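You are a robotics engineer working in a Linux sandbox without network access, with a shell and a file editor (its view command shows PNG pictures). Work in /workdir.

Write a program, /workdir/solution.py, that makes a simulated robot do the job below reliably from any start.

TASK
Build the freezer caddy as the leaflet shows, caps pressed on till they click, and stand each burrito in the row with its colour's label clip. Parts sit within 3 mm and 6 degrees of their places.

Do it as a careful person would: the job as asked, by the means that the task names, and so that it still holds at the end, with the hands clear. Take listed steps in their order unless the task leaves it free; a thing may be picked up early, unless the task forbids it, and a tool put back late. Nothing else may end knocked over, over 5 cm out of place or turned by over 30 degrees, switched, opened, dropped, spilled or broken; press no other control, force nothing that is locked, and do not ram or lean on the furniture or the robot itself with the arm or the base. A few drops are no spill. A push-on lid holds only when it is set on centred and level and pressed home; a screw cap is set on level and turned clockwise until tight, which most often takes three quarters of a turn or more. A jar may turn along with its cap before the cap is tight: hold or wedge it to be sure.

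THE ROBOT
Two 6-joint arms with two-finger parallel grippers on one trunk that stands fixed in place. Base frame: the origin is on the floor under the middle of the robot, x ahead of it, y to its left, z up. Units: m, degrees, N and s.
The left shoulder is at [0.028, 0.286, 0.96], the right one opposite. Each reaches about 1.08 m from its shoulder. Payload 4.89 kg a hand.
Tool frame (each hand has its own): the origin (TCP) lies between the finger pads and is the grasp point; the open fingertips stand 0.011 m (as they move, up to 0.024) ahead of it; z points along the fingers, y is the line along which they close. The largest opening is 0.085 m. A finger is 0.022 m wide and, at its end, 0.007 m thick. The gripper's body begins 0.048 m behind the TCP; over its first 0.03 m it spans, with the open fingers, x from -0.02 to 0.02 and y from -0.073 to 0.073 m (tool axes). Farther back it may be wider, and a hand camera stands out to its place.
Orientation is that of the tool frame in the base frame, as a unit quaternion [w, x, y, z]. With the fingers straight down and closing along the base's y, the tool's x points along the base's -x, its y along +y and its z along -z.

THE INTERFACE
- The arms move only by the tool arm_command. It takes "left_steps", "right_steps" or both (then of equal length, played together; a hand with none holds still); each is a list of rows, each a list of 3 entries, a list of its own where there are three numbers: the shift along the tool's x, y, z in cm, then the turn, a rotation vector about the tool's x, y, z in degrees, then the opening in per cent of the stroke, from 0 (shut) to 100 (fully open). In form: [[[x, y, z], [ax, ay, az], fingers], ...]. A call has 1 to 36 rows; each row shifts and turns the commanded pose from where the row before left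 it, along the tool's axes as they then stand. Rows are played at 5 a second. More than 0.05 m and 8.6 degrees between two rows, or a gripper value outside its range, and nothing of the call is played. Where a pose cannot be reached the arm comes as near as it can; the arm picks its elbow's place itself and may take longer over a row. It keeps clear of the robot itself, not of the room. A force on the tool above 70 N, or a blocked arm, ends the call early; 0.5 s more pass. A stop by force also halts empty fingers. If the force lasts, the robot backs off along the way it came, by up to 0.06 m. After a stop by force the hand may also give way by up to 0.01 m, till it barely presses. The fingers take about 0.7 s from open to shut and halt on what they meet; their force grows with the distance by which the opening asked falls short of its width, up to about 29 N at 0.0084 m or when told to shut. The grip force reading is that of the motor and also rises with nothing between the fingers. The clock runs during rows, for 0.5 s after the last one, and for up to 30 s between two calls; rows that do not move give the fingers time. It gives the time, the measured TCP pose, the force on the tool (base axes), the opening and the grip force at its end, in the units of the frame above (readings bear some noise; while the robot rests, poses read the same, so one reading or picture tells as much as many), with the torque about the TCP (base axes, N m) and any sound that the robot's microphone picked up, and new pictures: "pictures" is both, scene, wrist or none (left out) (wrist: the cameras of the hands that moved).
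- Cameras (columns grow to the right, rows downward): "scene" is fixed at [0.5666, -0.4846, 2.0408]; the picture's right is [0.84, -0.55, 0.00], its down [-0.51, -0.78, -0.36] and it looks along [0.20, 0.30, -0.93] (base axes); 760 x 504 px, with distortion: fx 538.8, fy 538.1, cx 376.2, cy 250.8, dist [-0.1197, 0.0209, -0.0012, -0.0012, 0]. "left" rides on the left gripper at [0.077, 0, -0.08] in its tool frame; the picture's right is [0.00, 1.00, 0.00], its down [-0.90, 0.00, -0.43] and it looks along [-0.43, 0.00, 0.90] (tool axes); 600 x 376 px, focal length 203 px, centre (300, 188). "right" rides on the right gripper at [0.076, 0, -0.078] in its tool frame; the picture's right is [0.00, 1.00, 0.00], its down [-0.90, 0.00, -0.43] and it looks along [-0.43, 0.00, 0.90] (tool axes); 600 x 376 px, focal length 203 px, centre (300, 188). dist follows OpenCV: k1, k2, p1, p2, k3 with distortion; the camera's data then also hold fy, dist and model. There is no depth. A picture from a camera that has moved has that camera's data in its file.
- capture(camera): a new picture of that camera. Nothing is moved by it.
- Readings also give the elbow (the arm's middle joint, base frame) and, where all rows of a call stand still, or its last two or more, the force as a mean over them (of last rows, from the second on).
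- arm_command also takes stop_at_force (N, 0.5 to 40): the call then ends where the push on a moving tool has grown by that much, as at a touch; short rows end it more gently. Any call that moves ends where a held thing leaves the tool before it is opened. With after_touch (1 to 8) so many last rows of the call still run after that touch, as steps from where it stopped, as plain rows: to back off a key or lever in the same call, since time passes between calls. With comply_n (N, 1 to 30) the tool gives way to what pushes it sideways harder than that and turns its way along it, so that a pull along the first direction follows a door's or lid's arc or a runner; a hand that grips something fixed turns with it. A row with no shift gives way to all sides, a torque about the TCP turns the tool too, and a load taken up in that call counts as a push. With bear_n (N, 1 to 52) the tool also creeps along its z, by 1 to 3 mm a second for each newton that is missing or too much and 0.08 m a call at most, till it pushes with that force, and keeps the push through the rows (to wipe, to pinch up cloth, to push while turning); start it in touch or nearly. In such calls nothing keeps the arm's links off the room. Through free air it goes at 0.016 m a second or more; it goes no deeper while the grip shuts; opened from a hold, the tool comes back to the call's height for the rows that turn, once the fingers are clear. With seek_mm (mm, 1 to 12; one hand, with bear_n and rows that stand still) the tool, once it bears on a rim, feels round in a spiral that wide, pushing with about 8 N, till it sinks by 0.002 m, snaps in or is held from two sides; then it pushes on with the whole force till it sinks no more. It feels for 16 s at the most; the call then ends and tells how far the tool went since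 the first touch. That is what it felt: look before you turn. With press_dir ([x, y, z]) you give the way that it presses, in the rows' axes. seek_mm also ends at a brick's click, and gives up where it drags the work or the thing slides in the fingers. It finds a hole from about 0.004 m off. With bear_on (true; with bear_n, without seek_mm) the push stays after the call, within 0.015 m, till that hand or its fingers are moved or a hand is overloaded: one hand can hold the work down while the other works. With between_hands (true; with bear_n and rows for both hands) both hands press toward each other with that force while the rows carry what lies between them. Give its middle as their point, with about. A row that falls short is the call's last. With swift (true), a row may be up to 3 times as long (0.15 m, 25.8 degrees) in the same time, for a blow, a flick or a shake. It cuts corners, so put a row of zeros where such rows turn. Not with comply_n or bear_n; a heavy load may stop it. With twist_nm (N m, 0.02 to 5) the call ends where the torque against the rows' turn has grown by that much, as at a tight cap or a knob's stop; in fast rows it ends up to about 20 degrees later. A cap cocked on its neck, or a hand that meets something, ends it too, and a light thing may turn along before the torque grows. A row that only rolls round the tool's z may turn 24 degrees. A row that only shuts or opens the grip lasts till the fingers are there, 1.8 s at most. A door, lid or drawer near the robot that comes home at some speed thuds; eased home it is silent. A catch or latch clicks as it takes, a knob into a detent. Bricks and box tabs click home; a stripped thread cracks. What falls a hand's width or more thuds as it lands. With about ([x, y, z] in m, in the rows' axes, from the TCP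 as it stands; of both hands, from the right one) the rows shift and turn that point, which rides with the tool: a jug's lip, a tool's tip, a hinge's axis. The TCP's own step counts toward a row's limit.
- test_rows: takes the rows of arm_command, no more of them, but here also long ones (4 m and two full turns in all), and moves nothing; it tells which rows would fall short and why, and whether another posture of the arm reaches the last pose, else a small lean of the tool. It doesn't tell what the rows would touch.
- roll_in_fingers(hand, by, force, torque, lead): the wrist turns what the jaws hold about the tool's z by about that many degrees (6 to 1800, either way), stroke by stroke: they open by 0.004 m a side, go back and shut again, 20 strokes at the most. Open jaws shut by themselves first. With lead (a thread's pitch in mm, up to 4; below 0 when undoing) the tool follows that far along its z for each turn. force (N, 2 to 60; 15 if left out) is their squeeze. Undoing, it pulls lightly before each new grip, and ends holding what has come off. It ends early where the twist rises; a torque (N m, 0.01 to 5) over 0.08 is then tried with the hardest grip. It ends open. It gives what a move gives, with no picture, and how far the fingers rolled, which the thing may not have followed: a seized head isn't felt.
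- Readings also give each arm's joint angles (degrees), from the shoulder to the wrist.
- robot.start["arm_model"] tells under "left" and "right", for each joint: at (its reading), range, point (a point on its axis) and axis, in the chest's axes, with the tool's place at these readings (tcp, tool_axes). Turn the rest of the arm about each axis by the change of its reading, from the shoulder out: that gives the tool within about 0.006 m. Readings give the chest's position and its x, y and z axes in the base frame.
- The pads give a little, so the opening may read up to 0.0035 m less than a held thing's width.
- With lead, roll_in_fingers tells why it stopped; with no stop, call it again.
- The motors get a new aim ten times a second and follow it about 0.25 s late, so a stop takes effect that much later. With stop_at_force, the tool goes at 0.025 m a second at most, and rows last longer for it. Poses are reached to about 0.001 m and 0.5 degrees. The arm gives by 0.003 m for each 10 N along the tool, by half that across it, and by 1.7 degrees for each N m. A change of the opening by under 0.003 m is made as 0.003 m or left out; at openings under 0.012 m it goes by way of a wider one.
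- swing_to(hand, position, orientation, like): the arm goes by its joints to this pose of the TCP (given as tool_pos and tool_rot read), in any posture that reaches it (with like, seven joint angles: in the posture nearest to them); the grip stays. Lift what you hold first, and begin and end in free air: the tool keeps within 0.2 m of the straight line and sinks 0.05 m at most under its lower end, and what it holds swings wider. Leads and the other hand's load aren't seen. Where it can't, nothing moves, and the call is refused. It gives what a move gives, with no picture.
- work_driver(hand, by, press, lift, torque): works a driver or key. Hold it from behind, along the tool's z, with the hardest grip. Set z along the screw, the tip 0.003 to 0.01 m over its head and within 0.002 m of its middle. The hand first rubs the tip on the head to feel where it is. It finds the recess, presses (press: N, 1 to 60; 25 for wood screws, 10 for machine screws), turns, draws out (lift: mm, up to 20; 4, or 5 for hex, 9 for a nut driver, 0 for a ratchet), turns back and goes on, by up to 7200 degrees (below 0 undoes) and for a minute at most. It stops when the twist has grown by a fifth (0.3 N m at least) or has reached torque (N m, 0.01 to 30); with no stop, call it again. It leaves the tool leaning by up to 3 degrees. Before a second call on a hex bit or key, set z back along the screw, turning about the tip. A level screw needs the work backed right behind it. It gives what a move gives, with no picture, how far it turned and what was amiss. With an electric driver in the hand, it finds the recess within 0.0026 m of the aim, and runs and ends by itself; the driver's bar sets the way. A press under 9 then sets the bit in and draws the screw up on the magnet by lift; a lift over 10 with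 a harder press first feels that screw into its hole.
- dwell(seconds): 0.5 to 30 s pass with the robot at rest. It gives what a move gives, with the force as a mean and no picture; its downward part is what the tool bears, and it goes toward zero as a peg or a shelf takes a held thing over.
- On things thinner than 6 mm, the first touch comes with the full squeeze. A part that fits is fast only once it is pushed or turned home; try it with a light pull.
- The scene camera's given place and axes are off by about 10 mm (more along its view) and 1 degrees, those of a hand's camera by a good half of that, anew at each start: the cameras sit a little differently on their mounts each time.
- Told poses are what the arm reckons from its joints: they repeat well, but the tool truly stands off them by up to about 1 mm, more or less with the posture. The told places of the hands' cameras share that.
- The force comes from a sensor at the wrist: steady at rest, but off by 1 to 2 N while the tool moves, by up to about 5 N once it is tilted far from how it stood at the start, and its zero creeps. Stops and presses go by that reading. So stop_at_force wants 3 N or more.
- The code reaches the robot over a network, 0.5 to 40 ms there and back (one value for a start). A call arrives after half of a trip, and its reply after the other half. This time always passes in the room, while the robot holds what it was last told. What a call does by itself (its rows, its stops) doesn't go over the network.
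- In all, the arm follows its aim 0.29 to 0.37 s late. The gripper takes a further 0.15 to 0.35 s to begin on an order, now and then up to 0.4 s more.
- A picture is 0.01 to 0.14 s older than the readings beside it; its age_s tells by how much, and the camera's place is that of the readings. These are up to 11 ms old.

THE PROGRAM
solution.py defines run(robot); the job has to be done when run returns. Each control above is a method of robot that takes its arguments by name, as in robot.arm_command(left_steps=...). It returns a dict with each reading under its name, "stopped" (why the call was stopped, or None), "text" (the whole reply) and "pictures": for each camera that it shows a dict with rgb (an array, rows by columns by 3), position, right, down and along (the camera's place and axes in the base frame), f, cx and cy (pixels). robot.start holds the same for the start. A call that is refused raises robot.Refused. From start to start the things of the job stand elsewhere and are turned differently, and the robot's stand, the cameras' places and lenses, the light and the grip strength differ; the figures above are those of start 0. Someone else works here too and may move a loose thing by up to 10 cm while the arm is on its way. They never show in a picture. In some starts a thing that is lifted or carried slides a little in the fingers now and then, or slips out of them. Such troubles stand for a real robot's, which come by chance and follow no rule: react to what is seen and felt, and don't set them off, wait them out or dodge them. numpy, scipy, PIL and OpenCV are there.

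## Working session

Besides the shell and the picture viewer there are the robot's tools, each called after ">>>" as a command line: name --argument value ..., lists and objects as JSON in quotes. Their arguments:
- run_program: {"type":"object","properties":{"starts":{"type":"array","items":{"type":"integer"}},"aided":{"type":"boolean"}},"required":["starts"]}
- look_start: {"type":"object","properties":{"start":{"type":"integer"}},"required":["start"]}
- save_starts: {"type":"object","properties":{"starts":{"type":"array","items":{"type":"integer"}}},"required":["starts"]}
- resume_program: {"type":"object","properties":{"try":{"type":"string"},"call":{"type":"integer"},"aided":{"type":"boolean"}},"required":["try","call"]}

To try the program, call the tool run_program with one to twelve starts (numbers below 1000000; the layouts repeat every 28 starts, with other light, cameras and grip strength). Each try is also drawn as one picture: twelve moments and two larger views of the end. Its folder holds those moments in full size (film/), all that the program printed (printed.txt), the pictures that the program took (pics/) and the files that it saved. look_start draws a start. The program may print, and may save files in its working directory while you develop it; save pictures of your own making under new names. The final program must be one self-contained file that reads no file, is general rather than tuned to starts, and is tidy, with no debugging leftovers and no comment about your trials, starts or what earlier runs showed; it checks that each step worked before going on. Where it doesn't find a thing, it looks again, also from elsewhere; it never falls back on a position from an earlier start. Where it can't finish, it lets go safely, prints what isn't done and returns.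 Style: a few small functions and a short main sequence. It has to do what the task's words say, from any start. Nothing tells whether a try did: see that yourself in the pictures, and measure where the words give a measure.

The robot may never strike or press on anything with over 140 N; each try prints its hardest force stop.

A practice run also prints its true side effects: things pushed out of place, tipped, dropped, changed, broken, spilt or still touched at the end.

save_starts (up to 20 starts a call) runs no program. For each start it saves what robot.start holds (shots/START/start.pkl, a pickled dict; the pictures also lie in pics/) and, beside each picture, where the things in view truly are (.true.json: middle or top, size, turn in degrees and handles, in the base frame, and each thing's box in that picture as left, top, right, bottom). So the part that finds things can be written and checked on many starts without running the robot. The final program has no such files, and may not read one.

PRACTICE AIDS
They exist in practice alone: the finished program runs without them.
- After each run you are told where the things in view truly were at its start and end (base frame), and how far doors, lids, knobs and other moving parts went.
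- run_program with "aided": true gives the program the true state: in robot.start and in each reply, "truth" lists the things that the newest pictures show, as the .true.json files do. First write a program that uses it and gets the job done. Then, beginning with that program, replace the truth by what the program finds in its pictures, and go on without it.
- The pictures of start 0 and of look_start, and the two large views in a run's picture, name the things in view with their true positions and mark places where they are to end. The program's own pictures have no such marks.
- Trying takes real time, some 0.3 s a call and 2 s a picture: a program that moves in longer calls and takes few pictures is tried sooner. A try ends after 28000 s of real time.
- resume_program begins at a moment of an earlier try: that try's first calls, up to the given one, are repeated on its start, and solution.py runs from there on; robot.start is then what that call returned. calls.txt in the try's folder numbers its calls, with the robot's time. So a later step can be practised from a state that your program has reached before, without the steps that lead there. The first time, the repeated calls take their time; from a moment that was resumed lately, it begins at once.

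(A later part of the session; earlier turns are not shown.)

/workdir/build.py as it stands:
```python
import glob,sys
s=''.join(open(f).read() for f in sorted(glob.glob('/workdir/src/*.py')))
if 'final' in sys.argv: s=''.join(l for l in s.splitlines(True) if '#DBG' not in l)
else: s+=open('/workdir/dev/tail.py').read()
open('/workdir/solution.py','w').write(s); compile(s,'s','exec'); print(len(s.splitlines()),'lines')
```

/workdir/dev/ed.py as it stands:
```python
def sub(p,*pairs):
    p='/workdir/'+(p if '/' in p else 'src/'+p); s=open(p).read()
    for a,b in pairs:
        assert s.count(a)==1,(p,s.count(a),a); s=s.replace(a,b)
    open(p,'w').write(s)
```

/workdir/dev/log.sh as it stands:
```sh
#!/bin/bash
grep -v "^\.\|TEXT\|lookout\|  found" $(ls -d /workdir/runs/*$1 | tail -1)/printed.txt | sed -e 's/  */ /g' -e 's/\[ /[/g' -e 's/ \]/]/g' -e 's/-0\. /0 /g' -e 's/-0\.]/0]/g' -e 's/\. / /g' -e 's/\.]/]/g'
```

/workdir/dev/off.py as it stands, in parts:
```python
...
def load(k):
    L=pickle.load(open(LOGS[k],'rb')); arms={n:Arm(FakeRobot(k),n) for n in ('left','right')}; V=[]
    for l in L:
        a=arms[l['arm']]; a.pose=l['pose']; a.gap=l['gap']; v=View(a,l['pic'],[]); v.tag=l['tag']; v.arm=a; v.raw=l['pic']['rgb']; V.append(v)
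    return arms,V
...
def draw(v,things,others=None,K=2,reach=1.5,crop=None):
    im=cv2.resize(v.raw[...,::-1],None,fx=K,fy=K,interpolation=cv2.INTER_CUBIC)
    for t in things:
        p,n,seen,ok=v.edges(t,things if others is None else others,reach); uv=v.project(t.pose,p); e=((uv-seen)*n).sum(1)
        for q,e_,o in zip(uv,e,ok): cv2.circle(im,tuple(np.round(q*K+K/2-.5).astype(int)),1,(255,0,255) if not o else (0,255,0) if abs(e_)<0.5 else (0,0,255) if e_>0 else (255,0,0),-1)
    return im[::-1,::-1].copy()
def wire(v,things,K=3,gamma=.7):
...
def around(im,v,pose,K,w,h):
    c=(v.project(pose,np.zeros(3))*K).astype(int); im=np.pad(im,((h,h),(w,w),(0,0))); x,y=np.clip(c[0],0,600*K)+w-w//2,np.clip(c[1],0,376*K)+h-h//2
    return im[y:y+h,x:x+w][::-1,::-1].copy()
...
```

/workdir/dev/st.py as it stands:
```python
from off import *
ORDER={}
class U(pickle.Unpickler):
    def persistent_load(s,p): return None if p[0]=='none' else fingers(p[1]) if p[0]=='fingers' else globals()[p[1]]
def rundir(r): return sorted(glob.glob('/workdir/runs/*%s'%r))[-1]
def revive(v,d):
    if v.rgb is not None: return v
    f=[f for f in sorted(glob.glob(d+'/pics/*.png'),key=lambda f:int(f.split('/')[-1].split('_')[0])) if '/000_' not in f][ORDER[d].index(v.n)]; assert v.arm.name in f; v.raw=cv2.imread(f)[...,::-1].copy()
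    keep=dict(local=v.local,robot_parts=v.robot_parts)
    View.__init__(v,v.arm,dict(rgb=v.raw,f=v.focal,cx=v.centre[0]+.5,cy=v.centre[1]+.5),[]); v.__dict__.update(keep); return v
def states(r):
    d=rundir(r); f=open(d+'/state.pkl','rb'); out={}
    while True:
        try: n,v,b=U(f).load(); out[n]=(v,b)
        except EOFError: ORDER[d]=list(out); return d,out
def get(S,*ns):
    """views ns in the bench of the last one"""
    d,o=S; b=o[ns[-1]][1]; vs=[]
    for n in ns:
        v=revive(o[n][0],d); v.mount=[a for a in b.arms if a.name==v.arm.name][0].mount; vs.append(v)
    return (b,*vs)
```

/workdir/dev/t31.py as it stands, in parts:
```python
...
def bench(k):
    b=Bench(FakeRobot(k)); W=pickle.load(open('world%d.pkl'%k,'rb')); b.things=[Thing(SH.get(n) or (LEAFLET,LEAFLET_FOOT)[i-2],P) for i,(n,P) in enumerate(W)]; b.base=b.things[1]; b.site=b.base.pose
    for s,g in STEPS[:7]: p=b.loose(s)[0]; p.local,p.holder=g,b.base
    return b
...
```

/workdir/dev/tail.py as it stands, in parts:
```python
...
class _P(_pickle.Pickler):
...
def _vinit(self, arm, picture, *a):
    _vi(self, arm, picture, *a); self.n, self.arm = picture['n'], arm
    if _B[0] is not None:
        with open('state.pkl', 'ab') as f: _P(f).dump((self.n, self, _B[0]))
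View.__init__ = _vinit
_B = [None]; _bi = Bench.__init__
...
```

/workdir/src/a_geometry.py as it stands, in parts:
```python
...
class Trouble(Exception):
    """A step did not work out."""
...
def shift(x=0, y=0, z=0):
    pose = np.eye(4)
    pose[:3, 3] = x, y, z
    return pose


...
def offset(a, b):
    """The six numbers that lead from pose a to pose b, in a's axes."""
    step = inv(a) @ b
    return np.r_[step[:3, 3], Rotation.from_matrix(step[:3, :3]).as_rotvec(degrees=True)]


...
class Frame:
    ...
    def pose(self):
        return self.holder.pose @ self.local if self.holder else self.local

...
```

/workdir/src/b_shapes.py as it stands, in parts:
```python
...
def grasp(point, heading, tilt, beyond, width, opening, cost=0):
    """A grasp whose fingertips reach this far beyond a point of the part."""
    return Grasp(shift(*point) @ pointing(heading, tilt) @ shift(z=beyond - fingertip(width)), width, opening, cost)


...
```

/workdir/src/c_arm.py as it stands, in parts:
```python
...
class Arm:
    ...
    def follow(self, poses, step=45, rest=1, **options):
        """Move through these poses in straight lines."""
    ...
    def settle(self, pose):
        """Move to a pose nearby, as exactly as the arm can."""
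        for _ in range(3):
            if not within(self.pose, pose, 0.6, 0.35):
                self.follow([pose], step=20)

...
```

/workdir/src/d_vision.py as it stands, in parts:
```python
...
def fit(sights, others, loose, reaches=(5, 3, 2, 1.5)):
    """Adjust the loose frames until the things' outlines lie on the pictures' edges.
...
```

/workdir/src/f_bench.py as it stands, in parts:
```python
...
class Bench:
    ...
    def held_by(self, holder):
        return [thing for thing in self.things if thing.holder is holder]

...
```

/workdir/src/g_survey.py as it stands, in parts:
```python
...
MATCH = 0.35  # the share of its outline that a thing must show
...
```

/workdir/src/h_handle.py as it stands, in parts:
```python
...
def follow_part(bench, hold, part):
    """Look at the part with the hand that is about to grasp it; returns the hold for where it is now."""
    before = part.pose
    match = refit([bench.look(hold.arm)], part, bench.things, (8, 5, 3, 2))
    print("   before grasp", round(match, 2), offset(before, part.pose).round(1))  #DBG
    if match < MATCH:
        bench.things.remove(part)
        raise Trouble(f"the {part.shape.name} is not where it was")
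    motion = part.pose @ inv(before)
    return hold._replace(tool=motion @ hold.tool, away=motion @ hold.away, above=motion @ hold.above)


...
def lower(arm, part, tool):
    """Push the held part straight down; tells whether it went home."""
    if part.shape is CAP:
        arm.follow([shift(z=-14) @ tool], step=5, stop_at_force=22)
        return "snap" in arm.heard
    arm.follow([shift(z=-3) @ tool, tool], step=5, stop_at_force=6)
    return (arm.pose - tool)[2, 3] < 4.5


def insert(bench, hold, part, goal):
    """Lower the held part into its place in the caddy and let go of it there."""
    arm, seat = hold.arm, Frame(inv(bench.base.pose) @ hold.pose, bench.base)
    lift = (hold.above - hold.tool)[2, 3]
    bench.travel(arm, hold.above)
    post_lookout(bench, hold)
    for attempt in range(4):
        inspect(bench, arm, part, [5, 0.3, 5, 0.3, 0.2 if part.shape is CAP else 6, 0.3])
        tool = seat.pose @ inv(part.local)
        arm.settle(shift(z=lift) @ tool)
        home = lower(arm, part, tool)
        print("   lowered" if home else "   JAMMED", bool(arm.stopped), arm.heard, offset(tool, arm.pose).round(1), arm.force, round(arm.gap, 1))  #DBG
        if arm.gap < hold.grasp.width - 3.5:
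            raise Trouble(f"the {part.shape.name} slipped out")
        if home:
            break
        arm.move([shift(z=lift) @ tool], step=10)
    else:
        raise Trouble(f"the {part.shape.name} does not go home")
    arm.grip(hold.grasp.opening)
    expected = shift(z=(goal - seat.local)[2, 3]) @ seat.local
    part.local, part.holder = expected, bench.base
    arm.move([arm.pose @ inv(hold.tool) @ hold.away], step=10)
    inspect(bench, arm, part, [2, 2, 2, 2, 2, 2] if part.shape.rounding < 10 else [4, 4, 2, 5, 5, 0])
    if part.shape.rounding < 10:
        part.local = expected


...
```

View /workdir/v/a.png

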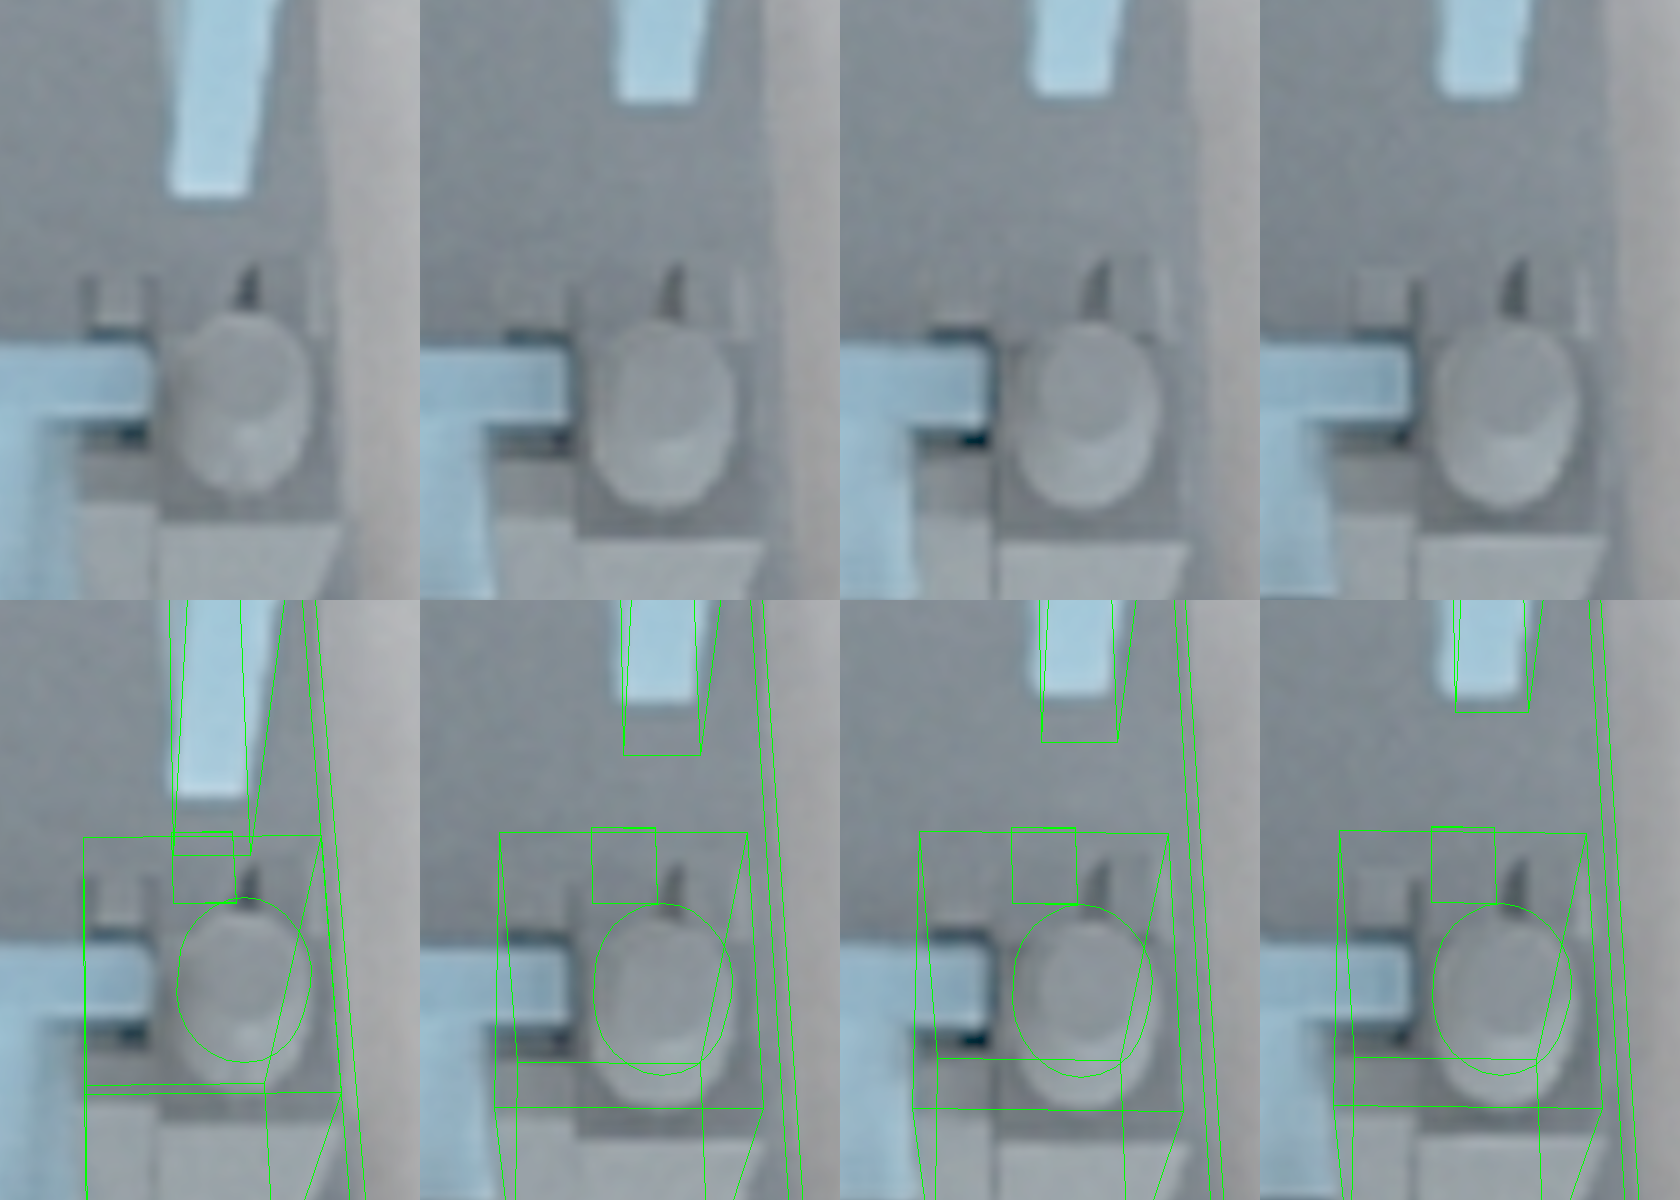

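```bash
cd /workdir && for s in 0 5 23; do echo "== $s"; dev/log.sh 014_start$s | grep -v "gripped\|before grasp 0.[5-9]\|before grasp 1.0" | cut -c1-130 | awk '/inspect/{n++; if(p){p=0;next}} /lowered/{p=1} {print}' | tail -n +3 | head -48; done; grep -n "" runs/014_start5/calls.txt | sed -n 66,75p | cut -c1-200
```

```text
== 0
side panel @40 t120 (-225 -22 38 up+z yaw 1) TRUE[0.1 -0.5 0] tilt 0 [L c11 t25 r0 e91 s-70 o21 g(-4 25)] [L c10 t25 r0 e43 s-56 o
 before grasp 0.49 [2 -0.6 0 0 0 -0.9]
 before grasp 0.49 [-1.1 -0.2 0 0 0 0.6]
 inspect @53 0.81 0.73 [-0.1 -0.2 -0.8 0 0 0.2] [-2.5 -0.2 -0.9 -0.1 0.4 -0.2] TRUE[0.5 0 1.4] tilt 0
 lowered False [0.2 0 -1.1 -0.2 0.3 0.1] [0.3 0 2.6] 3.9
side panel @60 t190 (-226 28 38 up+z yaw 1) TRUE[0.2 -0.9 0] tilt 0 [L c3 t0 r0 e67 s-65 o21 g(-0 26)] [L c2 t0 r0 e39 s-48 o21 g(
 inspect @72 0.63 0.87 [-0.1 -0.4 1.2 0 0 -0.1] [0.1 0 0.7 0.2 0 -0.3] TRUE[0 0.2 -0.8] tilt 0
 lowered True [0.1 0.6 -1.1 0.2 0.1 -0.3] [-0.4 0.3 1.4] 3.9
end panel @81 t229 (-224 -121 38 up+z yaw 1) TRUE[-0.4 -1.5 0] tilt 0 [R c4 t0 r0 e50 s72 o21 g(-0 26)] [R c0 t0 r0 e38 s5 o21 g(-
 inspect @94 0.75 0.74 [0.3 0.5 0.2 0 0 0.2] [0 0.3 1.2 0.3 -0.5 -0.3] TRUE[0.2 0.4 -0.8] tilt 0
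 lowered True [0 -0.2 -2 -0.2 -0.1 -0.2] [0.4 1 0.4] 3.9
end panel @103 t284 (-224 -71 38 up+z yaw 1) TRUE[-0.6 -2 0] tilt 0 [L c3 t0 r0 e84 s-61 o21 g(-0 26)] [L c2 t0 r0 e48 s35 o21 g(-
 inspect @116 0.63 0.87 [-0.1 -0.3 -0.3 0 0 -0.4] [0.7 0.3 -0.2 -0.2 -0.2 0.2] TRUE[0.6 -0.7 0.1] tilt 0
 lowered True [-0.1 0.3 -0.9 0 -0.1 0.1] [-0.6 0.5 1.4] 3.9
short divider @125 t334 (233 -62 38 up+z yaw 7) TRUE[0.1 0.3 0] tilt 0 [R c6 t0 r0 e60 s-68 o21 g(-12 26)] [R c3 t0 r0 e36 s-3 o21
 inspect @138 0.58 0.6 [0.5 -0.5 0.9 0 0 0.3] [-0.3 -0.2 3.3 0 -1.4 -0.1] TRUE[-0.4 1 -3.9] tilt 0
 lowered True [0.2 0.2 -3.4 0.2 -0.5 -0.1] [-0.1 0.1 0.8] 3.9
short divider @145 t382 (226 -12 38 up+z yaw 7) TRUE[-0.3 0 0] tilt 0 [R c3 t0 r0 e44 s-69 o21 g(-0 26)] [R c0 t0 r0 e36 s1 o21 g(
 inspect @157 0.54 0.63 [-0.3 0.9 -0.2 0 0 0.3] [-0.1 -0.2 -5 -0.1 -0.5 -0.1] TRUE[-0.1 0.1 -1.2] tilt 0
 lowered True [0.2 -0.1 -1.5 -0.1 0.1 0] [0.1 -0.2 1.6] 3.9
long divider @164 t422 (220 37 38 up+z yaw 7) TRUE[-0.1 -0.7 0] tilt 0 [R c7 t15 r0 e30 s-73 o21 g(-3 26)] [R c8 t15 r0 e38 s94 o2
 inspect @175 0.43 0.66 [-0.6 -0.1 -0.4 0 0 0.1] [-1.8 0 0.1 -0.1 0.3 0] TRUE[3.5 0.1 0.3] tilt 1
 lowered True [-1.4 0.3 -0.1 -0.1 0.1 0] [-1.2 1.7 1.7] 3.9
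cap @182 t464 (-89 -126 8 up+z yaw 49) [L c9 t10 r0 e86 s-2 o38 g(-4 21)] [L c4 t10 r0 e45 s19 o38 g(-4 21)]
 inspect @196 0.69 0.71 [-0.5 -0.1 -0.8 0 0 -0.2] [1.9 0 -0.7 0 0 0] 
 lowered True snap [-0.2 0.5 0.5 -0.1 -0.6 0.2] [0.1 0.5 2.3] 23.1
cap @203 t513 (158 -167 8 up+z yaw 48) [R c9 t10 r0 e96 s-0 o38 g(-4 21)] [R c3 t10 r0 e59 s-7 o38 g(-4 21)]
 inspect @218 0.49 0.63 [0.3 -0.2 0.8 0 0 0] [0.3 0 0.5 0 0 0] 
 lowered True snap [0 0.5 1.1 0.1 -0.6 0.2] [-0.2 0.7 1.4] 23.9
cap @227 t567 (44 -159 8 up+z yaw 48) [R c9 t10 r0 e93 s5 o38 g(-4 21)] [R c4 t10 r0 e30 s21 o38 g(-4 21)]
 inspect @241 0.51 1.0 [0.6 0.5 -0.3 0 0 0.1] [0.3 0 0.5 0 0 0] 
 lowered True snap [0.4 0.7 -0.3 0.2 -0.8 -0.1] [-3.5 2.2 1.9] 23.9
cap @250 t616 (-132 -166 8 up+z yaw -71) [R c10 t10 r0 e85 s7 o38 g(-4 21)] [R c2 t10 r0 e67 s6 o38 g(-4 21)]
 inspect @260 0.59 0.71 [-0.3 -0.2 0.3 0 0 0.1] [0 0 -0.5 0 0 0] 
 lowered False snap [0.1 0.6 1.7 0.1 -0.7 0.1] [-1.9 0.1 21.6] 23.7
TROUBLE the right arm did not arrive: it fell short @266
TROUBLE no cap in sight @281
TROUBLE no cap in sight @297
TROUBLE no cap in sight @315
TROUBLE no cap in sight @331
Not done: no cap
END calls 347 time 908.0 cpu 161
== 5
side panel @41 t123 (-229 -16 38 up+z yaw 0) TRUE[0.2 0 0] tilt 0 [L c11 t25 r0 e91 s-70 o21 g(-4 25)] [L c10 t25 r0 e43 s-56 o21 
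 before grasp 0.43 [-1.6 0.4 0 0 0 -0.1]
 inspect @57 0.78 0.62 [-0.1 0.2 -0.6 0 0 0.2] [-2.5 0.2 -1.2 -0.1 0.5 -0.1] TRUE[0.3 0.1 0.6] tilt 0
 lowered False [0.2 0.1 -0.7 -0.2 0.1 -0.1] [0.8 -0.7 3.5] 4.0
side panel @65 t197 (-229 34 38 up+z yaw -0) TRUE[-0.2 -0.5 0] tilt 0 [L c3 t0 r0 e67 s-65 o21 g(-0 26)] [L c2 t0 r0 e39 s-48 o21 
 STOPPED stopped in row 7 (left hand): the held thing left the tool; the commanded pose is now the measured one call 73
TROUBLE the left arm did not arrive: stopped in row 7 (left hand): the held thing left the tool; the commanded pose is now the mea
side panel @89 t256 (-201 32 38 up+z yaw -0) TRUE[0 -0.2 0] tilt 0 [L c3 t0 r0 e63 s-64 o21 g(-0 26)] [L c2 t0 r0 e39 s-48 o21 g(-
 inspect @105 0.69 0.9 [0.4 0.1 1 0 0 0] [0.2 0.1 -0.8 0.6 -0.2 -0.1] TRUE[0.3 0.1 0.1] tilt 0
 lowered True [0.1 0.1 -0.2 0 -0.1 -0.1] [-0.5 -0.4 1.3] 4.0
end panel @112 t306 (-229 -118 38 up+z yaw -0) TRUE[0.2 -1.2 0] tilt 0 [R c4 t0 r0 e50 s71 o21 g(-0 26)] [R c0 t0 r0 e38 s5 o21 g(
 inspect @125 0.78 0.71 [0.2 -0.1 -0.4 0 0 0.4] [-0.2 -0.6 0.4 0 -0.4 0.1] TRUE[-0.7 -0.2 -0.2] tilt 0
 lowered True [-0.7 -0.5 -1 -0.2 -0.1 0] [-0.1 -0.3 1.3] 4.0
end panel @134 t362 (-229 -68 38 up+z yaw -0) TRUE[-0.1 -1.8 0] tilt 0 [L c3 t0 r0 e84 s-62 o21 g(-0 26)] [L c2 t0 r0 e48 s36 o21 
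 inspect @148 0.56 0.8 [0.1 0.7 -0.5 0 0 -0.4] [0.7 -0.2 0.1 -0.1 -0.3 0.3] TRUE[-0.1 -1 0.3] tilt 0
 lowered True [-0.6 0.2 -0.6 0.1 -0.1 -0.3] [-0.4 -0.3 1.1] 4.0
short divider @157 t413 (221 -65 38 up+z yaw 0) TRUE[0 0.7 0] tilt 0 [R c7 t0 r0 e61 s-75 o21 g(-12 26)] [R c3 t0 r0 e36 s-3 o21 g
 inspect @171 0.56 0.66 [-0.4 0 -0.2 0 0 -0.1] [1.3 -0.1 2.5 0.1 -0.7 0.1] TRUE[-0.4 -0.1 -1.9] tilt 0
 lowered True [-0.5 0.2 -2.6 0.1 -0.2 -0.3] [-0.5 0.1 1.1] 4.0
short divider @179 t465 (221 -15 38 up+z yaw 0) TRUE[0 -0.2 0] tilt 0 [R c4 t0 r0 e46 s-75 o21 g(-0 26)] [R c0 t0 r0 e35 s1 o21 g(
 inspect @189 0.59 0.63 [-0.6 -0.3 0 0 0 0.3] [-0.4 0 -4 0.2 -0.6 0.1] TRUE[0 0 -0.9] tilt 0
 lowered True [0.2 -0.5 -2.3 0.3 -0.1 -0.2] [-1.3 -0.1 1] 4.0
long divider @196 t504 (221 35 38 up+z yaw 0) TRUE[0.6 0.4 0] tilt 0 [R c8 t15 r0 e28 s-80 o21 g(-3 26)] [R c8 t15 r0 e38 s94 o21 
 inspect @210 0.46 0.67 [1.3 -0.7 1 0 0 0] [-0.5 0.1 1.1 0.1 0.2 0.2] TRUE[-0.5 0.1 -1.1] tilt 0
 lowered False [-0.2 0.4 -0.6 0 -0.2 0] [-0.1 0.1 1.1] 4.0
cap @217 t548 (-107 -135 8 up+z yaw 49) [L c9 t10 r0 e89 s-1 o38 g(-4 21)] [L c4 t10 r0 e45 s18 o38 g(-4 21)]
 inspect @230 0.56 0.82 [-1.5 -0.8 0.3 0 0 -0.1] [1.8 0 -1 0 0 0] 
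 lowered False snap [-0.7 -0.2 1.5 0.1 -1 -0.3] [3 4.5 19.2] 23.5
TROUBLE the left arm did not arrive: it fell short @237
TROUBLE the cap is out of reach @252
TROUBLE the cap is out of reach @268
TROUBLE the cap is out of reach @286
TROUBLE the cap is out of reach @302
Not done: no cap
END calls 318 time 939.3 cpu 491
== 23
side panel @40 t125 (-223 -22 38 up+z yaw 1) TRUE[0.4 0 0] tilt 0 [L c7 t15 r0 e88 s-74 o21 g(-3 26)] [L c7 t15 r0 e41 s-60 o21 g(
 before grasp 0.48 [-0.4 -1.3 0 0 0 0.2]
 inspect @56 0.78 0.72 [-0.8 -0.7 0.9 0 0 0.2] [-1.1 -0.1 -1.9 0 0.3 0] TRUE[1.7 -0.2 1.2] tilt 0
 lowered False [0.1 0.3 -0.7 -0.2 0.2 0.2] [0.5 0.1 0.7] 4.0
side panel @64 t203 (-224 28 38 up+z yaw 0) TRUE[0.2 -0.8 0] tilt 0 [L c4 t0 r0 e71 s-71 o21 g(-0 26)] [L c3 t0 r0 e52 s-53 o21 g(
 inspect @75 0.64 0.78 [-0.4 0.2 0.2 0 0 -0.3] [-0.5 0.3 -0.8 0 0.1 -0.4] TRUE[1.1 -0.3 0.6] tilt 0
 lowered False [0.2 0.6 -0.7 0 0 -0.1] [0 0.5 2.9] 4.0
end panel @84 t245 (-223 -72 38 up+z yaw 1) TRUE[-0.4 -1.2 0] tilt 0 [L c7 t15 r0 e96 s-73 o21 g(-3 26)] [L c6 t15 r0 e34 s41 o21 
 before grasp 0.48 [-0.5 1.6 0 0 0 -0.4]
 inspect @97 0.65 0.7 [0.5 1.6 -0.4 0 0 0.5] [-0.3 -0.3 -1.9 -0.2 0.5 0.1] TRUE[0.8 -0.9 2.1] tilt 0
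 lowered True [0.4 0.2 -0.4 0 0 0] [0.2 0.2 0.9] 4.0
end panel @106 t296 (-222 -122 38 up+z yaw 1) TRUE[0.2 -2.9 0] tilt 0 [L c3 t0 r0 e96 s-66 o21 g(-0 26)] [L c2 t0 r0 e57 s30 o21 g
 inspect @118 0.53 0.79 [0.5 -0.9 -0.9 0 0 -1.1] [1.7 0.6 -1.7 0 -0.9 -0.1] TRUE[0.7 -0.2 0.9] tilt 0
 JAMMED True [1.8 0.1 -57.3 -0.2 -0.2 -0.1] [-0.1 0.4 -0.8] 4.0
 inspect @124 0.65 0.81 [-0.1 -0.2 0 0 0 0.1] [0.7 0.2 -0.6 0.2 0.1 0.2] TRUE[1.5 -0.5 1.3] tilt 1
 lowered True [0.4 0.7 -0.6 -0.1 -0.2 0] [0.2 1.3 1.4] 4.0
short divider @133 t348 (227 -68 38 up+z yaw 1) TRUE[0.5 0.3 0] tilt 0 [R c8 t15 r0 e57 s-84 o21 g(-3 26)] [R c4 t15 r0 e45 s-8 o2
 inspect @147 0.33 0.63 [1.2 1 0.7 0 0 0.2] [0.1 0.2 2.9 0.1 -1.9 0.3] TRUE[-0.4 0.5 -2.9] tilt 0
 JAMMED True [-1.4 -0.2 -5.5 0.2 -0.1 -0.1] [-1.2 -0.5 0] 4.0
 inspect @152 0.31 0.65 [-0.2 1 0.3 0 0 -0.3] [-0.1 0.1 0.3 -0.1 -0.2 0.1] TRUE[-0.3 -0.1 -3.4] tilt 2
 JAMMED True [-0.3 -0.2 -6 0.3 0 -0.1] [-0.4 -0.8 1.1] 4.0
 inspect @158 0.34 0.63 [0.1 -0.1 -0.1 0 0 0] [0 0 -0.1 0 -0.1 0] TRUE[-0.2 0.3 -2.7] tilt 2
 JAMMED True [-0.3 -0.1 -5.6 0.4 -0.1 -0.1] [-1 -0.3 0.5] 4.0
 inspect @162 0.35 0.64 [-0.3 -0.2 0.1 0 0 -0.1] [-0.1 0 0 0 -0.3 0] TRUE[0.1 0 -3.7] tilt 2
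 JAMMED True [-0.4 0.6 -5.8 -0.1 -0.1 0.3] [-1.2 -0.4 1.7] 4.0
TROUBLE the short divider does not go home @168
Not done: still holding
END calls 169 time 422.9 cpu 33
66:66 203.3 s arm_command
67:67 206.6 s arm_command
68:68 206.6 s capture
69:69 210.9 s arm_command
70:70 210.9 s capture
71:71 212.4 s arm_command
72:72 214.1 s arm_command
73:73 216.0 s arm_command
74:74 217.7 s arm_command
75:75 218.9 s arm_command
```

```bash
cd /workdir/dev && cat > t32.py <<'E'
from st import *
rows=[]
for r,a in (('014_start0',138),('014_start0',157),('014_start23',152)):
    S=states(r)
    b,v1,v2=get(S,a,a+1)
    part=[t for t in b.things if isinstance(t.holder,Arm)][0]
    th=[b.base,*b.held_by(b.base),part]
    loose={b.base:[3,3,1,0,0,2],part:[5,.3,5,.3,6,.3],v2:[1.2,1.2,1.2,.2,.2,.2]}
    m=fit(product((v1,v2),th),b.things,loose,(8,5,3,2,1.5)); print(list(m.values()))
    rows.append(np.hstack([around(draw(v1,th,b.things,K=2)[::-1,::-1],v1,part.pose,2,500,480),around(draw(v2,th,b.things,K=4)[::-1,::-1],v2,part.pose@shift(z=-20),4,560,480),around(wire(v2,[],K=4,gamma=1),v2,part.pose@shift(z=-20),4,560,480)]))
cv2.imwrite('/workdir/v/a.png',np.vstack(rows))
E
OMP_NUM_THREADS=1 python t32.py
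```

```text
[np.float64(0.5837837837837838), np.float64(0.8), np.float64(0.9310344827586207), np.float64(0.6376811594202898), np.float64(0.8902439024390244), np.float64(0.5989304812834224)]
[np.float64(0.5380116959064327), np.float64(0.9342105263157895), np.float64(0.5208333333333334), np.float64(0.759493670886076), np.float64(0.7792207792207793), np.float64(0.8699551569506726), np.float64(0.6293103448275862)]
[np.float64(0.3089887640449438), np.float64(0.7538461538461538), np.float64(0.9107142857142857), np.float64(0.7450980392156863), np.float64(0.5432098765432098), np.float64(0.647887323943662)]
```

View /workdir/v/a.png

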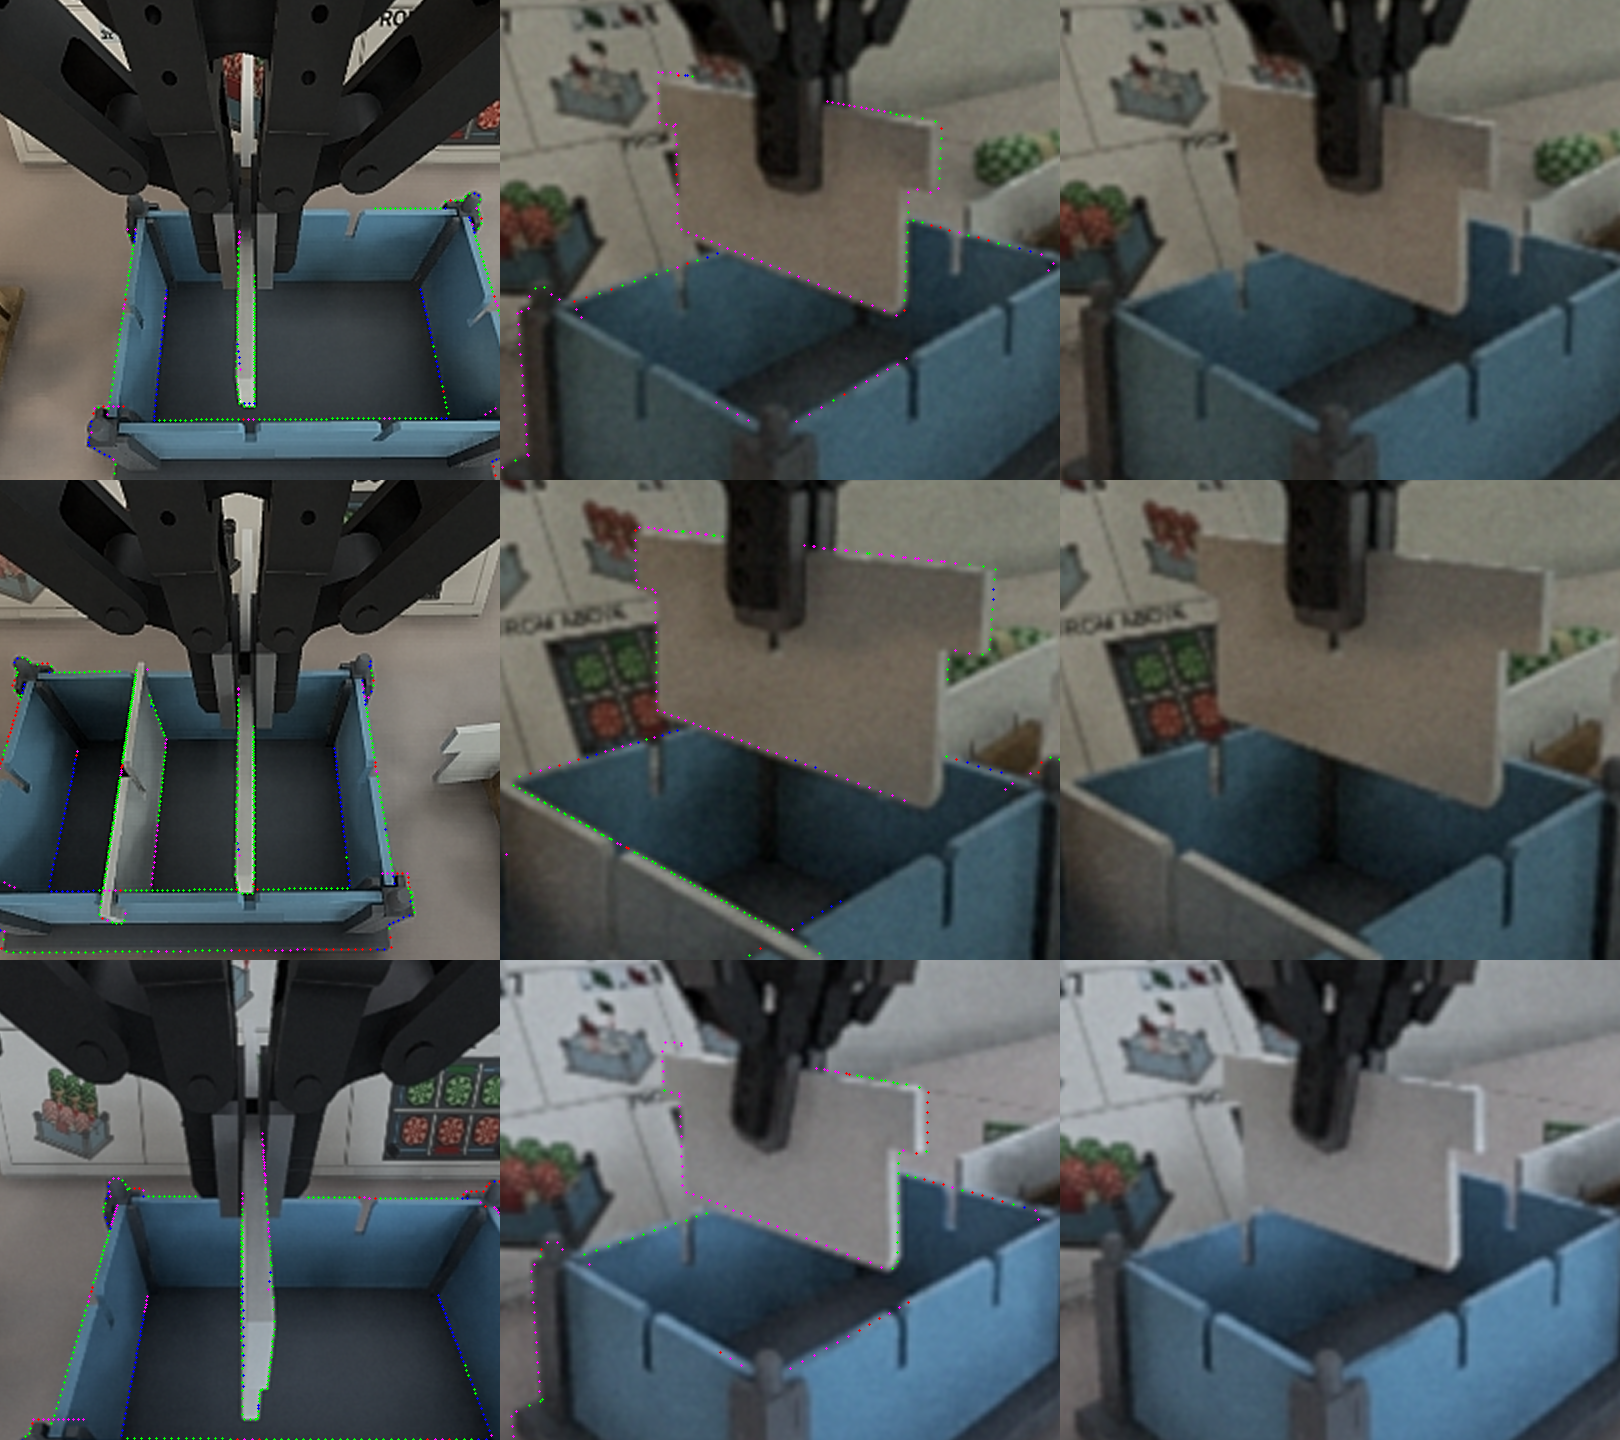

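```bash
cd /workdir && python - <<'E'
import sys; sys.path.insert(0,'dev')
from ed import sub
sub('h_handle.py',
('''    if match < MATCH:
        bench.things.remove(part)''','''    if match < MATCH * 0.6:
        bench.things.remove(part)'''),
('''        arm.follow([shift(z=-14) @ tool], step=5, stop_at_force=22)
        return "snap" in arm.heard
    arm.follow([shift(z=-3) @ tool, tool], step=5, stop_at_force=6)
    return (arm.pose - tool)[2, 3] < 4.5
''','''        arm.follow([shift(z=-18) @ tool, tool], step=5, stop_at_force=20)
        return "snap" in arm.heard
    arm.follow([shift(z=-6) @ tool, tool], step=5, stop_at_force=6)
    return (arm.pose - tool)[2, 3] < 9


def feel_in(arm, part, tool):
    """Lower the held part, trying a little to each side while it meets a rim."""
    for x, y in (0, 0), (2, 0), (-2, 0), (0, 1.5), (0, -1.5), (2, 1.5), (-2, -1.5), (2, -1.5), (-2, 1.5):
        aside = tool @ part.local @ shift(x, y) @ inv(part.local)
        arm.settle(shift(z=(arm.pose - tool)[2, 3]) @ aside)
        home = lower(arm, part, aside)
        print("   lowered" if home else "   JAMMED", (x, y), bool(arm.stopped), arm.heard, offset(tool, arm.pose).round(1), arm.force, round(arm.gap, 1))  #DBG
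        if arm.gap < arm.grasp.width - 3.5:
            raise Trouble(f"the {part.shape.name} slipped out")
        if home:
            return True
        arm.follow([shift(z=5) @ arm.pose])
    return False
'''),
('''    for attempt in range(4):
        inspect''','''    for attempt in range(3):
        inspect'''),
('''        home = lower(arm, part, tool)
        print("   lowered" if home else "   JAMMED", bool(arm.stopped), arm.heard, offset(tool, arm.pose).round(1), arm.force, round(arm.gap, 1))  #DBG
        if arm.gap < hold.grasp.width - 3.5:
            raise Trouble(f"the {part.shape.name} slipped out")
        if home:
            break
''','''        if feel_in(arm, part, tool):
            break
'''))
sub('dev/tail.py',("_P(f).dump((self.n, self, _B[0]))","_B[0].truth = _R.truth; _P(f).dump((self.n, self, _B[0]))"))
E
python build.py; python - <<'E'
import json
print(json.load(open('/workdir/shots/0/pics/000_scene.true.json'))['things'][:2])
E
```

```text
1101 lines
[{'name': 'caddy base', 'centre': [0.81, -0.026, 0.951], 'size': [0.2, 0.144, 0.081], 'yaw': -72.0, 'tilt': 0, 'foot_top_z': [0.91, 0.991], 'box': [311, 163, 418, 267]}, {'name': 'side panel', 'centre': [0.723, 0.182, 0.948], 'size': [0.161, 0.004, 0.06], 'yaw': -72.0, 'tilt': 0, 'foot_top_z': [0.918, 0.978], 'box': [256, 137, 311, 188]}]
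```

>>> run_program --starts '[1,2,3,4,6,7,8,9,15,17,22,23]' --aided true

```text
start 1: the simulator could not run this start; take another

start 2: the simulator could not run this start; take another

start 3: the simulator could not run this start; take another

start 4: the program ran to its end; ended at 614 s after 190 calls; force stops 0; side effects: none; picture: runs/015_start4/film.png
truly, at the start (base frame, m): caddy base middle [0.775, 0.08, 0.951], turned -72.0 degrees; side panel middle [0.687, 0.288, 0.948], turned -72.0 degrees; end panel middle [0.592, 0.258, 0.948], turned -72.0 degrees; short divider middle [0.777, -0.155, 0.948], turned -72.0 degrees; side panel middle [0.735, 0.304, 0.948], turned -72.0 degrees; end panel middle [0.64, 0.273, 0.948], turned -72.0 degrees; short divider middle [0.825, -0.14, 0.948], turned -72.0 degrees; long divider middle [0.872, -0.125, 0.948], turned -72.0 degrees; label clip middle [0.687, -0.082, 0.927], turned 80.0 degrees; frozen burrito middle [0.541, 0.402, 0.931], turned -2.0 degrees; frozen burrito middle [0.611, 0.442, 0.931], turned 19.0 degrees; frozen burrito middle [0.805, 0.491, 0.931], turned 50.0 degrees; label clip middle [0.969, -0.246, 0.927], turned -42.0 degrees; frozen burrito middle [0.78, -0.333, 0.931], turned 13.0 degrees; frozen burrito middle [0.852, -0.31, 0.931], turned -161.0 degrees; frozen burrito middle [0.928, -0.287, 0.931], turned -152.0 degrees
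truly, at the end (base frame, m): caddy base middle [0.775, 0.08, 0.951], turned -72.0 degrees; side panel middle [0.828, 0.097, 0.952], turned -72.0 degrees; end panel middle [0.592, 0.258, 0.948], turned -72.0 degrees; short divider middle [0.777, -0.155, 0.948], turned -72.0 degrees; side panel middle [0.722, 0.063, 0.952], turned -72.0 degrees; end panel middle [0.639, 0.273, 0.948], turned -72.0 degrees; short divider middle [0.825, -0.14, 0.948], turned -72.0 degrees; long divider middle [0.872, -0.125, 0.948], turned -72.0 degrees; label clip middle [0.687, -0.082, 0.927], turned 80.0 degrees; frozen burrito middle [0.541, 0.402, 0.931], turned -2.0 degrees; frozen burrito middle [0.611, 0.442, 0.931], turned 19.0 degrees; frozen burrito middle [0.805, 0.491, 0.931], turned 50.0 degrees; label clip middle [0.969, -0.246, 0.927], turned -42.0 degrees; frozen burrito middle [0.78, -0.333, 0.931], turned 13.0 degrees; frozen burrito middle [0.852, -0.31, 0.931], turned -161.0 degrees; frozen burrito middle [0.928, -0.287, 0.931], turned -152.0 degrees
                                                                                                                                                                                                                                                                                                                                                                                                                                                                                                                                                                                                                                                                                                                                                                                                                                                                                                                                                                                                  .
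.                                                                                                                                                                                                                                                                                                                                                                                                                                                                                                                                                                                                                                                                                                                                                                                                                                                                                                                                                                                                                                                                                                                                                                                                                                                                                                                                                                                                                                                                                                                                                            .
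END calls 190 time 613.8 cpu 128

start 6: the simulator could not run this start; take another

start 7: the simulator could not run this start; take another

start 8: the program ran to its end; ended at 1357 s after 500 calls; force stops 0; side effects: none; picture: runs/015_start8/film.png
truly, at the start (base frame, m): caddy base middle [0.775, 0.08, 0.951], turned -72.0 degrees; side panel middle [0.687, 0.289, 0.948], turned -72.0 degrees; end panel middle [0.592, 0.258, 0.948], turned -72.0 degrees; short divider middle [0.777, -0.155, 0.948], turned -72.0 degrees; side panel middle [0.735, 0.304, 0.948], turned -72.0 degrees; end panel middle [0.64, 0.273, 0.948], turned -72.0 degrees; short divider middle [0.825, -0.14, 0.948], turned -72.0 degrees; long divider middle [0.872, -0.125, 0.948], turned -72.0 degrees; label clip middle [0.96, -0.055, 0.927], turned -53.0 degrees; frozen burrito middle [0.545, 0.408, 0.931], turned 14.0 degrees; frozen burrito middle [0.61, 0.442, 0.931], turned 19.0 degrees; frozen burrito middle [0.77, 0.445, 0.931], turned 49.0 degrees; label clip middle [0.698, -0.196, 0.927], turned 93.0 degrees; frozen burrito middle [0.78, -0.333, 0.931], turned 13.0 degrees; frozen burrito middle [0.852, -0.31, 0.931], turned -161.0 degrees; frozen burrito middle [0.991, -0.245, 0.931], turned -139.0 degrees
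truly, at the end (base frame, m): caddy base middle [0.776, 0.082, 0.951], turned -73.0 degrees; side panel middle [0.829, 0.099, 0.952], turned -73.0 degrees; end panel middle [0.801, 0.002, 0.952], turned -163.0 degrees; short divider middle [0.767, 0.109, 0.952], turned 18.0 degrees; side panel middle [0.722, 0.065, 0.952], turned -73.0 degrees; end panel middle [0.751, 0.163, 0.952], turned 17.0 degrees; short divider middle [0.784, 0.056, 0.952], turned 18.0 degrees; long divider middle [0.776, 0.083, 0.952], turned -72.0 degrees; label clip middle [0.722, 0.065, 0.983], turned -73.0 degrees; frozen burrito middle [0.751, 0.073, 0.977], turned -28.0 degrees; frozen burrito middle [0.769, 0.021, 0.977], turned 17.0 degrees; frozen burrito middle [0.733, 0.126, 0.977], turned -27.0 degrees; label clip middle [0.829, 0.097, 0.983], turned 107.0 degrees; frozen burrito middle [0.786, 0.146, 0.977], turned 34.0 degrees; frozen burrito middle [0.802, 0.091, 0.977], turned 34.0 degrees; frozen burrito middle [0.82, 0.039, 0.977], turned 62.0 degrees
                                                                                                                                                                                                                                                                                                                                                                                                                                                                                                                                                                                                                                                                                                                                                                                                                                                                                                                                                                                                 .
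.                                                                                                                                                                                                                                                                                                                                                                                                                                                                                                                                                                                                                                                                                                                                                                                                                                                                                                                                                                                                                                                                                                                                                                                                                                                                                                                                                                                                                                                                                                                                                            .
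END calls 500 time 1357.3 cpu 193

start 9: the simulator could not run this start; take another

start 15: the simulator could not run this start; take another

start 17: the program ran to its end; ended at 1288 s after 459 calls; force stops 0; side effects: caddy green2 is still touched; picture: runs/015_start17/film.png
truly, at the start (base frame, m): caddy base middle [0.775, 0.08, 0.951], turned -72.0 degrees; side panel middle [0.687, 0.288, 0.948], turned -72.0 degrees; end panel middle [0.592, 0.258, 0.948], turned -72.0 degrees; short divider middle [0.777, -0.155, 0.948], turned -72.0 degrees; side panel middle [0.735, 0.304, 0.948], turned -72.0 degrees; end panel middle [0.64, 0.273, 0.948], turned -72.0 degrees; short divider middle [0.825, -0.14, 0.948], turned -72.0 degrees; long divider middle [0.872, -0.125, 0.948], turned -72.0 degrees; label clip middle [0.946, -0.049, 0.927], turned -58.0 degrees; frozen burrito middle [0.538, 0.419, 0.931], turned 14.0 degrees; frozen burrito middle [0.611, 0.442, 0.931], turned 19.0 degrees; frozen burrito middle [0.749, 0.463, 0.931], turned 29.0 degrees; label clip middle [0.68, -0.195, 0.915], turned -86.0 degrees; frozen burrito middle [0.78, -0.333, 0.931], turned 13.0 degrees; frozen burrito middle [0.852, -0.31, 0.931], turned -161.0 degrees; frozen burrito middle [0.963, -0.248, 0.931], turned -173.0 degrees
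truly, at the end (base frame, m): caddy base middle [0.774, 0.081, 0.951], turned -72.0 degrees; side panel middle [0.828, 0.098, 0.952], turned -72.0 degrees; end panel middle [0.8, 0.001, 0.952], turned -162.0 degrees; short divider middle [0.766, 0.107, 0.952], turned 18.0 degrees; side panel middle [0.721, 0.063, 0.952], turned -72.0 degrees; end panel middle [0.749, 0.161, 0.952], turned 18.0 degrees; short divider middle [0.783, 0.054, 0.952], turned 18.0 degrees; long divider middle [0.774, 0.081, 0.952], turned -72.0 degrees; label clip middle [0.722, 0.062, 0.983], turned -72.0 degrees; frozen burrito middle [0.749, 0.072, 0.977], turned -28.0 degrees; frozen burrito middle [0.732, 0.124, 0.977], turned -28.0 degrees; frozen burrito middle [0.766, 0.02, 0.977], turned 18.0 degrees; frozen burrito middle [0.788, 0.144, 0.977], turned 33.0 degrees; frozen burrito middle [0.801, 0.089, 0.987], turned 63.0 degrees; frozen burrito middle [0.963, -0.248, 0.941], turned -72.0 degrees; post cap middle [0.803, 0.18, 0.992], turned -26.0 degrees
                                                                                                                                                                                                                                                                                                                                                                                                                                                                                                                                                                                                                                                                                                                                                                                                                                                                                                                                                                                                 .
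.                                                                                                                                                                                                                                                                                                                                                                                                                                                                                                                                                                                                                                                                                                                                                                                                                                                                                                                                                                                                                                                                                                                                                                                                                                                                                                                                                                                                                                                                                                                                                            .
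END calls 459 time 1287.7 cpu 181

start 22: the program ran to its end; ended at 465 s after 220 calls; force stops 0; side effects: caddy end0 is still touched; picture: runs/015_start22/film.png
truly, at the start (base frame, m): caddy base middle [0.81, 0.045, 0.951], turned -72.0 degrees; side panel middle [0.723, 0.253, 0.948], turned -72.0 degrees; end panel middle [0.627, 0.222, 0.948], turned -72.0 degrees; short divider middle [0.813, -0.191, 0.948], turned -72.0 degrees; side panel middle [0.77, 0.268, 0.948], turned -72.0 degrees; end panel middle [0.675, 0.238, 0.948], turned -72.0 degrees; short divider middle [0.86, -0.175, 0.948], turned -72.0 degrees; long divider middle [0.908, -0.16, 0.948], turned -72.0 degrees; label clip middle [0.932, -0.087, 0.915], turned -59.0 degrees; frozen burrito middle [0.574, 0.384, 0.931], turned 14.0 degrees; frozen burrito middle [0.646, 0.407, 0.931], turned 19.0 degrees; frozen burrito middle [0.808, 0.474, 0.931], turned 14.0 degrees; label clip middle [0.75, -0.234, 0.935], turned 99.0 degrees; frozen burrito middle [0.815, -0.368, 0.931], turned 13.0 degrees; frozen burrito middle [0.887, -0.345, 0.931], turned -161.0 degrees; frozen burrito middle [1.093, -0.286, 0.931], turned -143.0 degrees
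truly, at the end (base frame, m): caddy base middle [0.82, 0.04, 0.951], turned -69.0 degrees; side panel middle [0.872, 0.06, 0.952], turned -69.0 degrees; end panel middle [0.845, -0.038, 1.035], turned -160.0 degrees; short divider middle [0.813, -0.191, 0.948], turned -72.0 degrees; side panel middle [0.768, 0.02, 0.952], turned -69.0 degrees; end panel middle [0.676, 0.238, 0.948], turned -72.0 degrees; short divider middle [0.86, -0.175, 0.948], turned -72.0 degrees; long divider middle [0.908, -0.16, 0.948], turned -72.0 degrees; label clip middle [0.932, -0.087, 0.915], turned -59.0 degrees; frozen burrito middle [0.574, 0.384, 0.931], turned 14.0 degrees; frozen burrito middle [0.646, 0.407, 0.931], turned 19.0 degrees; frozen burrito middle [0.808, 0.474, 0.931], turned 14.0 degrees; label clip middle [0.75, -0.234, 0.935], turned 99.0 degrees; frozen burrito middle [0.815, -0.368, 0.931], turned 13.0 degrees; frozen burrito middle [0.887, -0.345, 0.931], turned -161.0 degrees; frozen burrito middle [1.093, -0.286, 0.931], turned -143.0 degrees
                                                                                                                                                                                                                                                                                                                                                                                                                                                                                                                                                                                                                                                                                                                                                                                                                                                                                                                                                                                                  .
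.                                                                                                                                                                                                                                                                                                                                                                                                                                                                                                                                                                                                                                                                                                                                                                                                                                                                                                                                                                                                                                                                                                                                                                                                                                                                                                                                                                                                                                                                                                                                                            .
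END calls 220 time 465.1 cpu 129

start 23: the simulator could not run this start; take another
```

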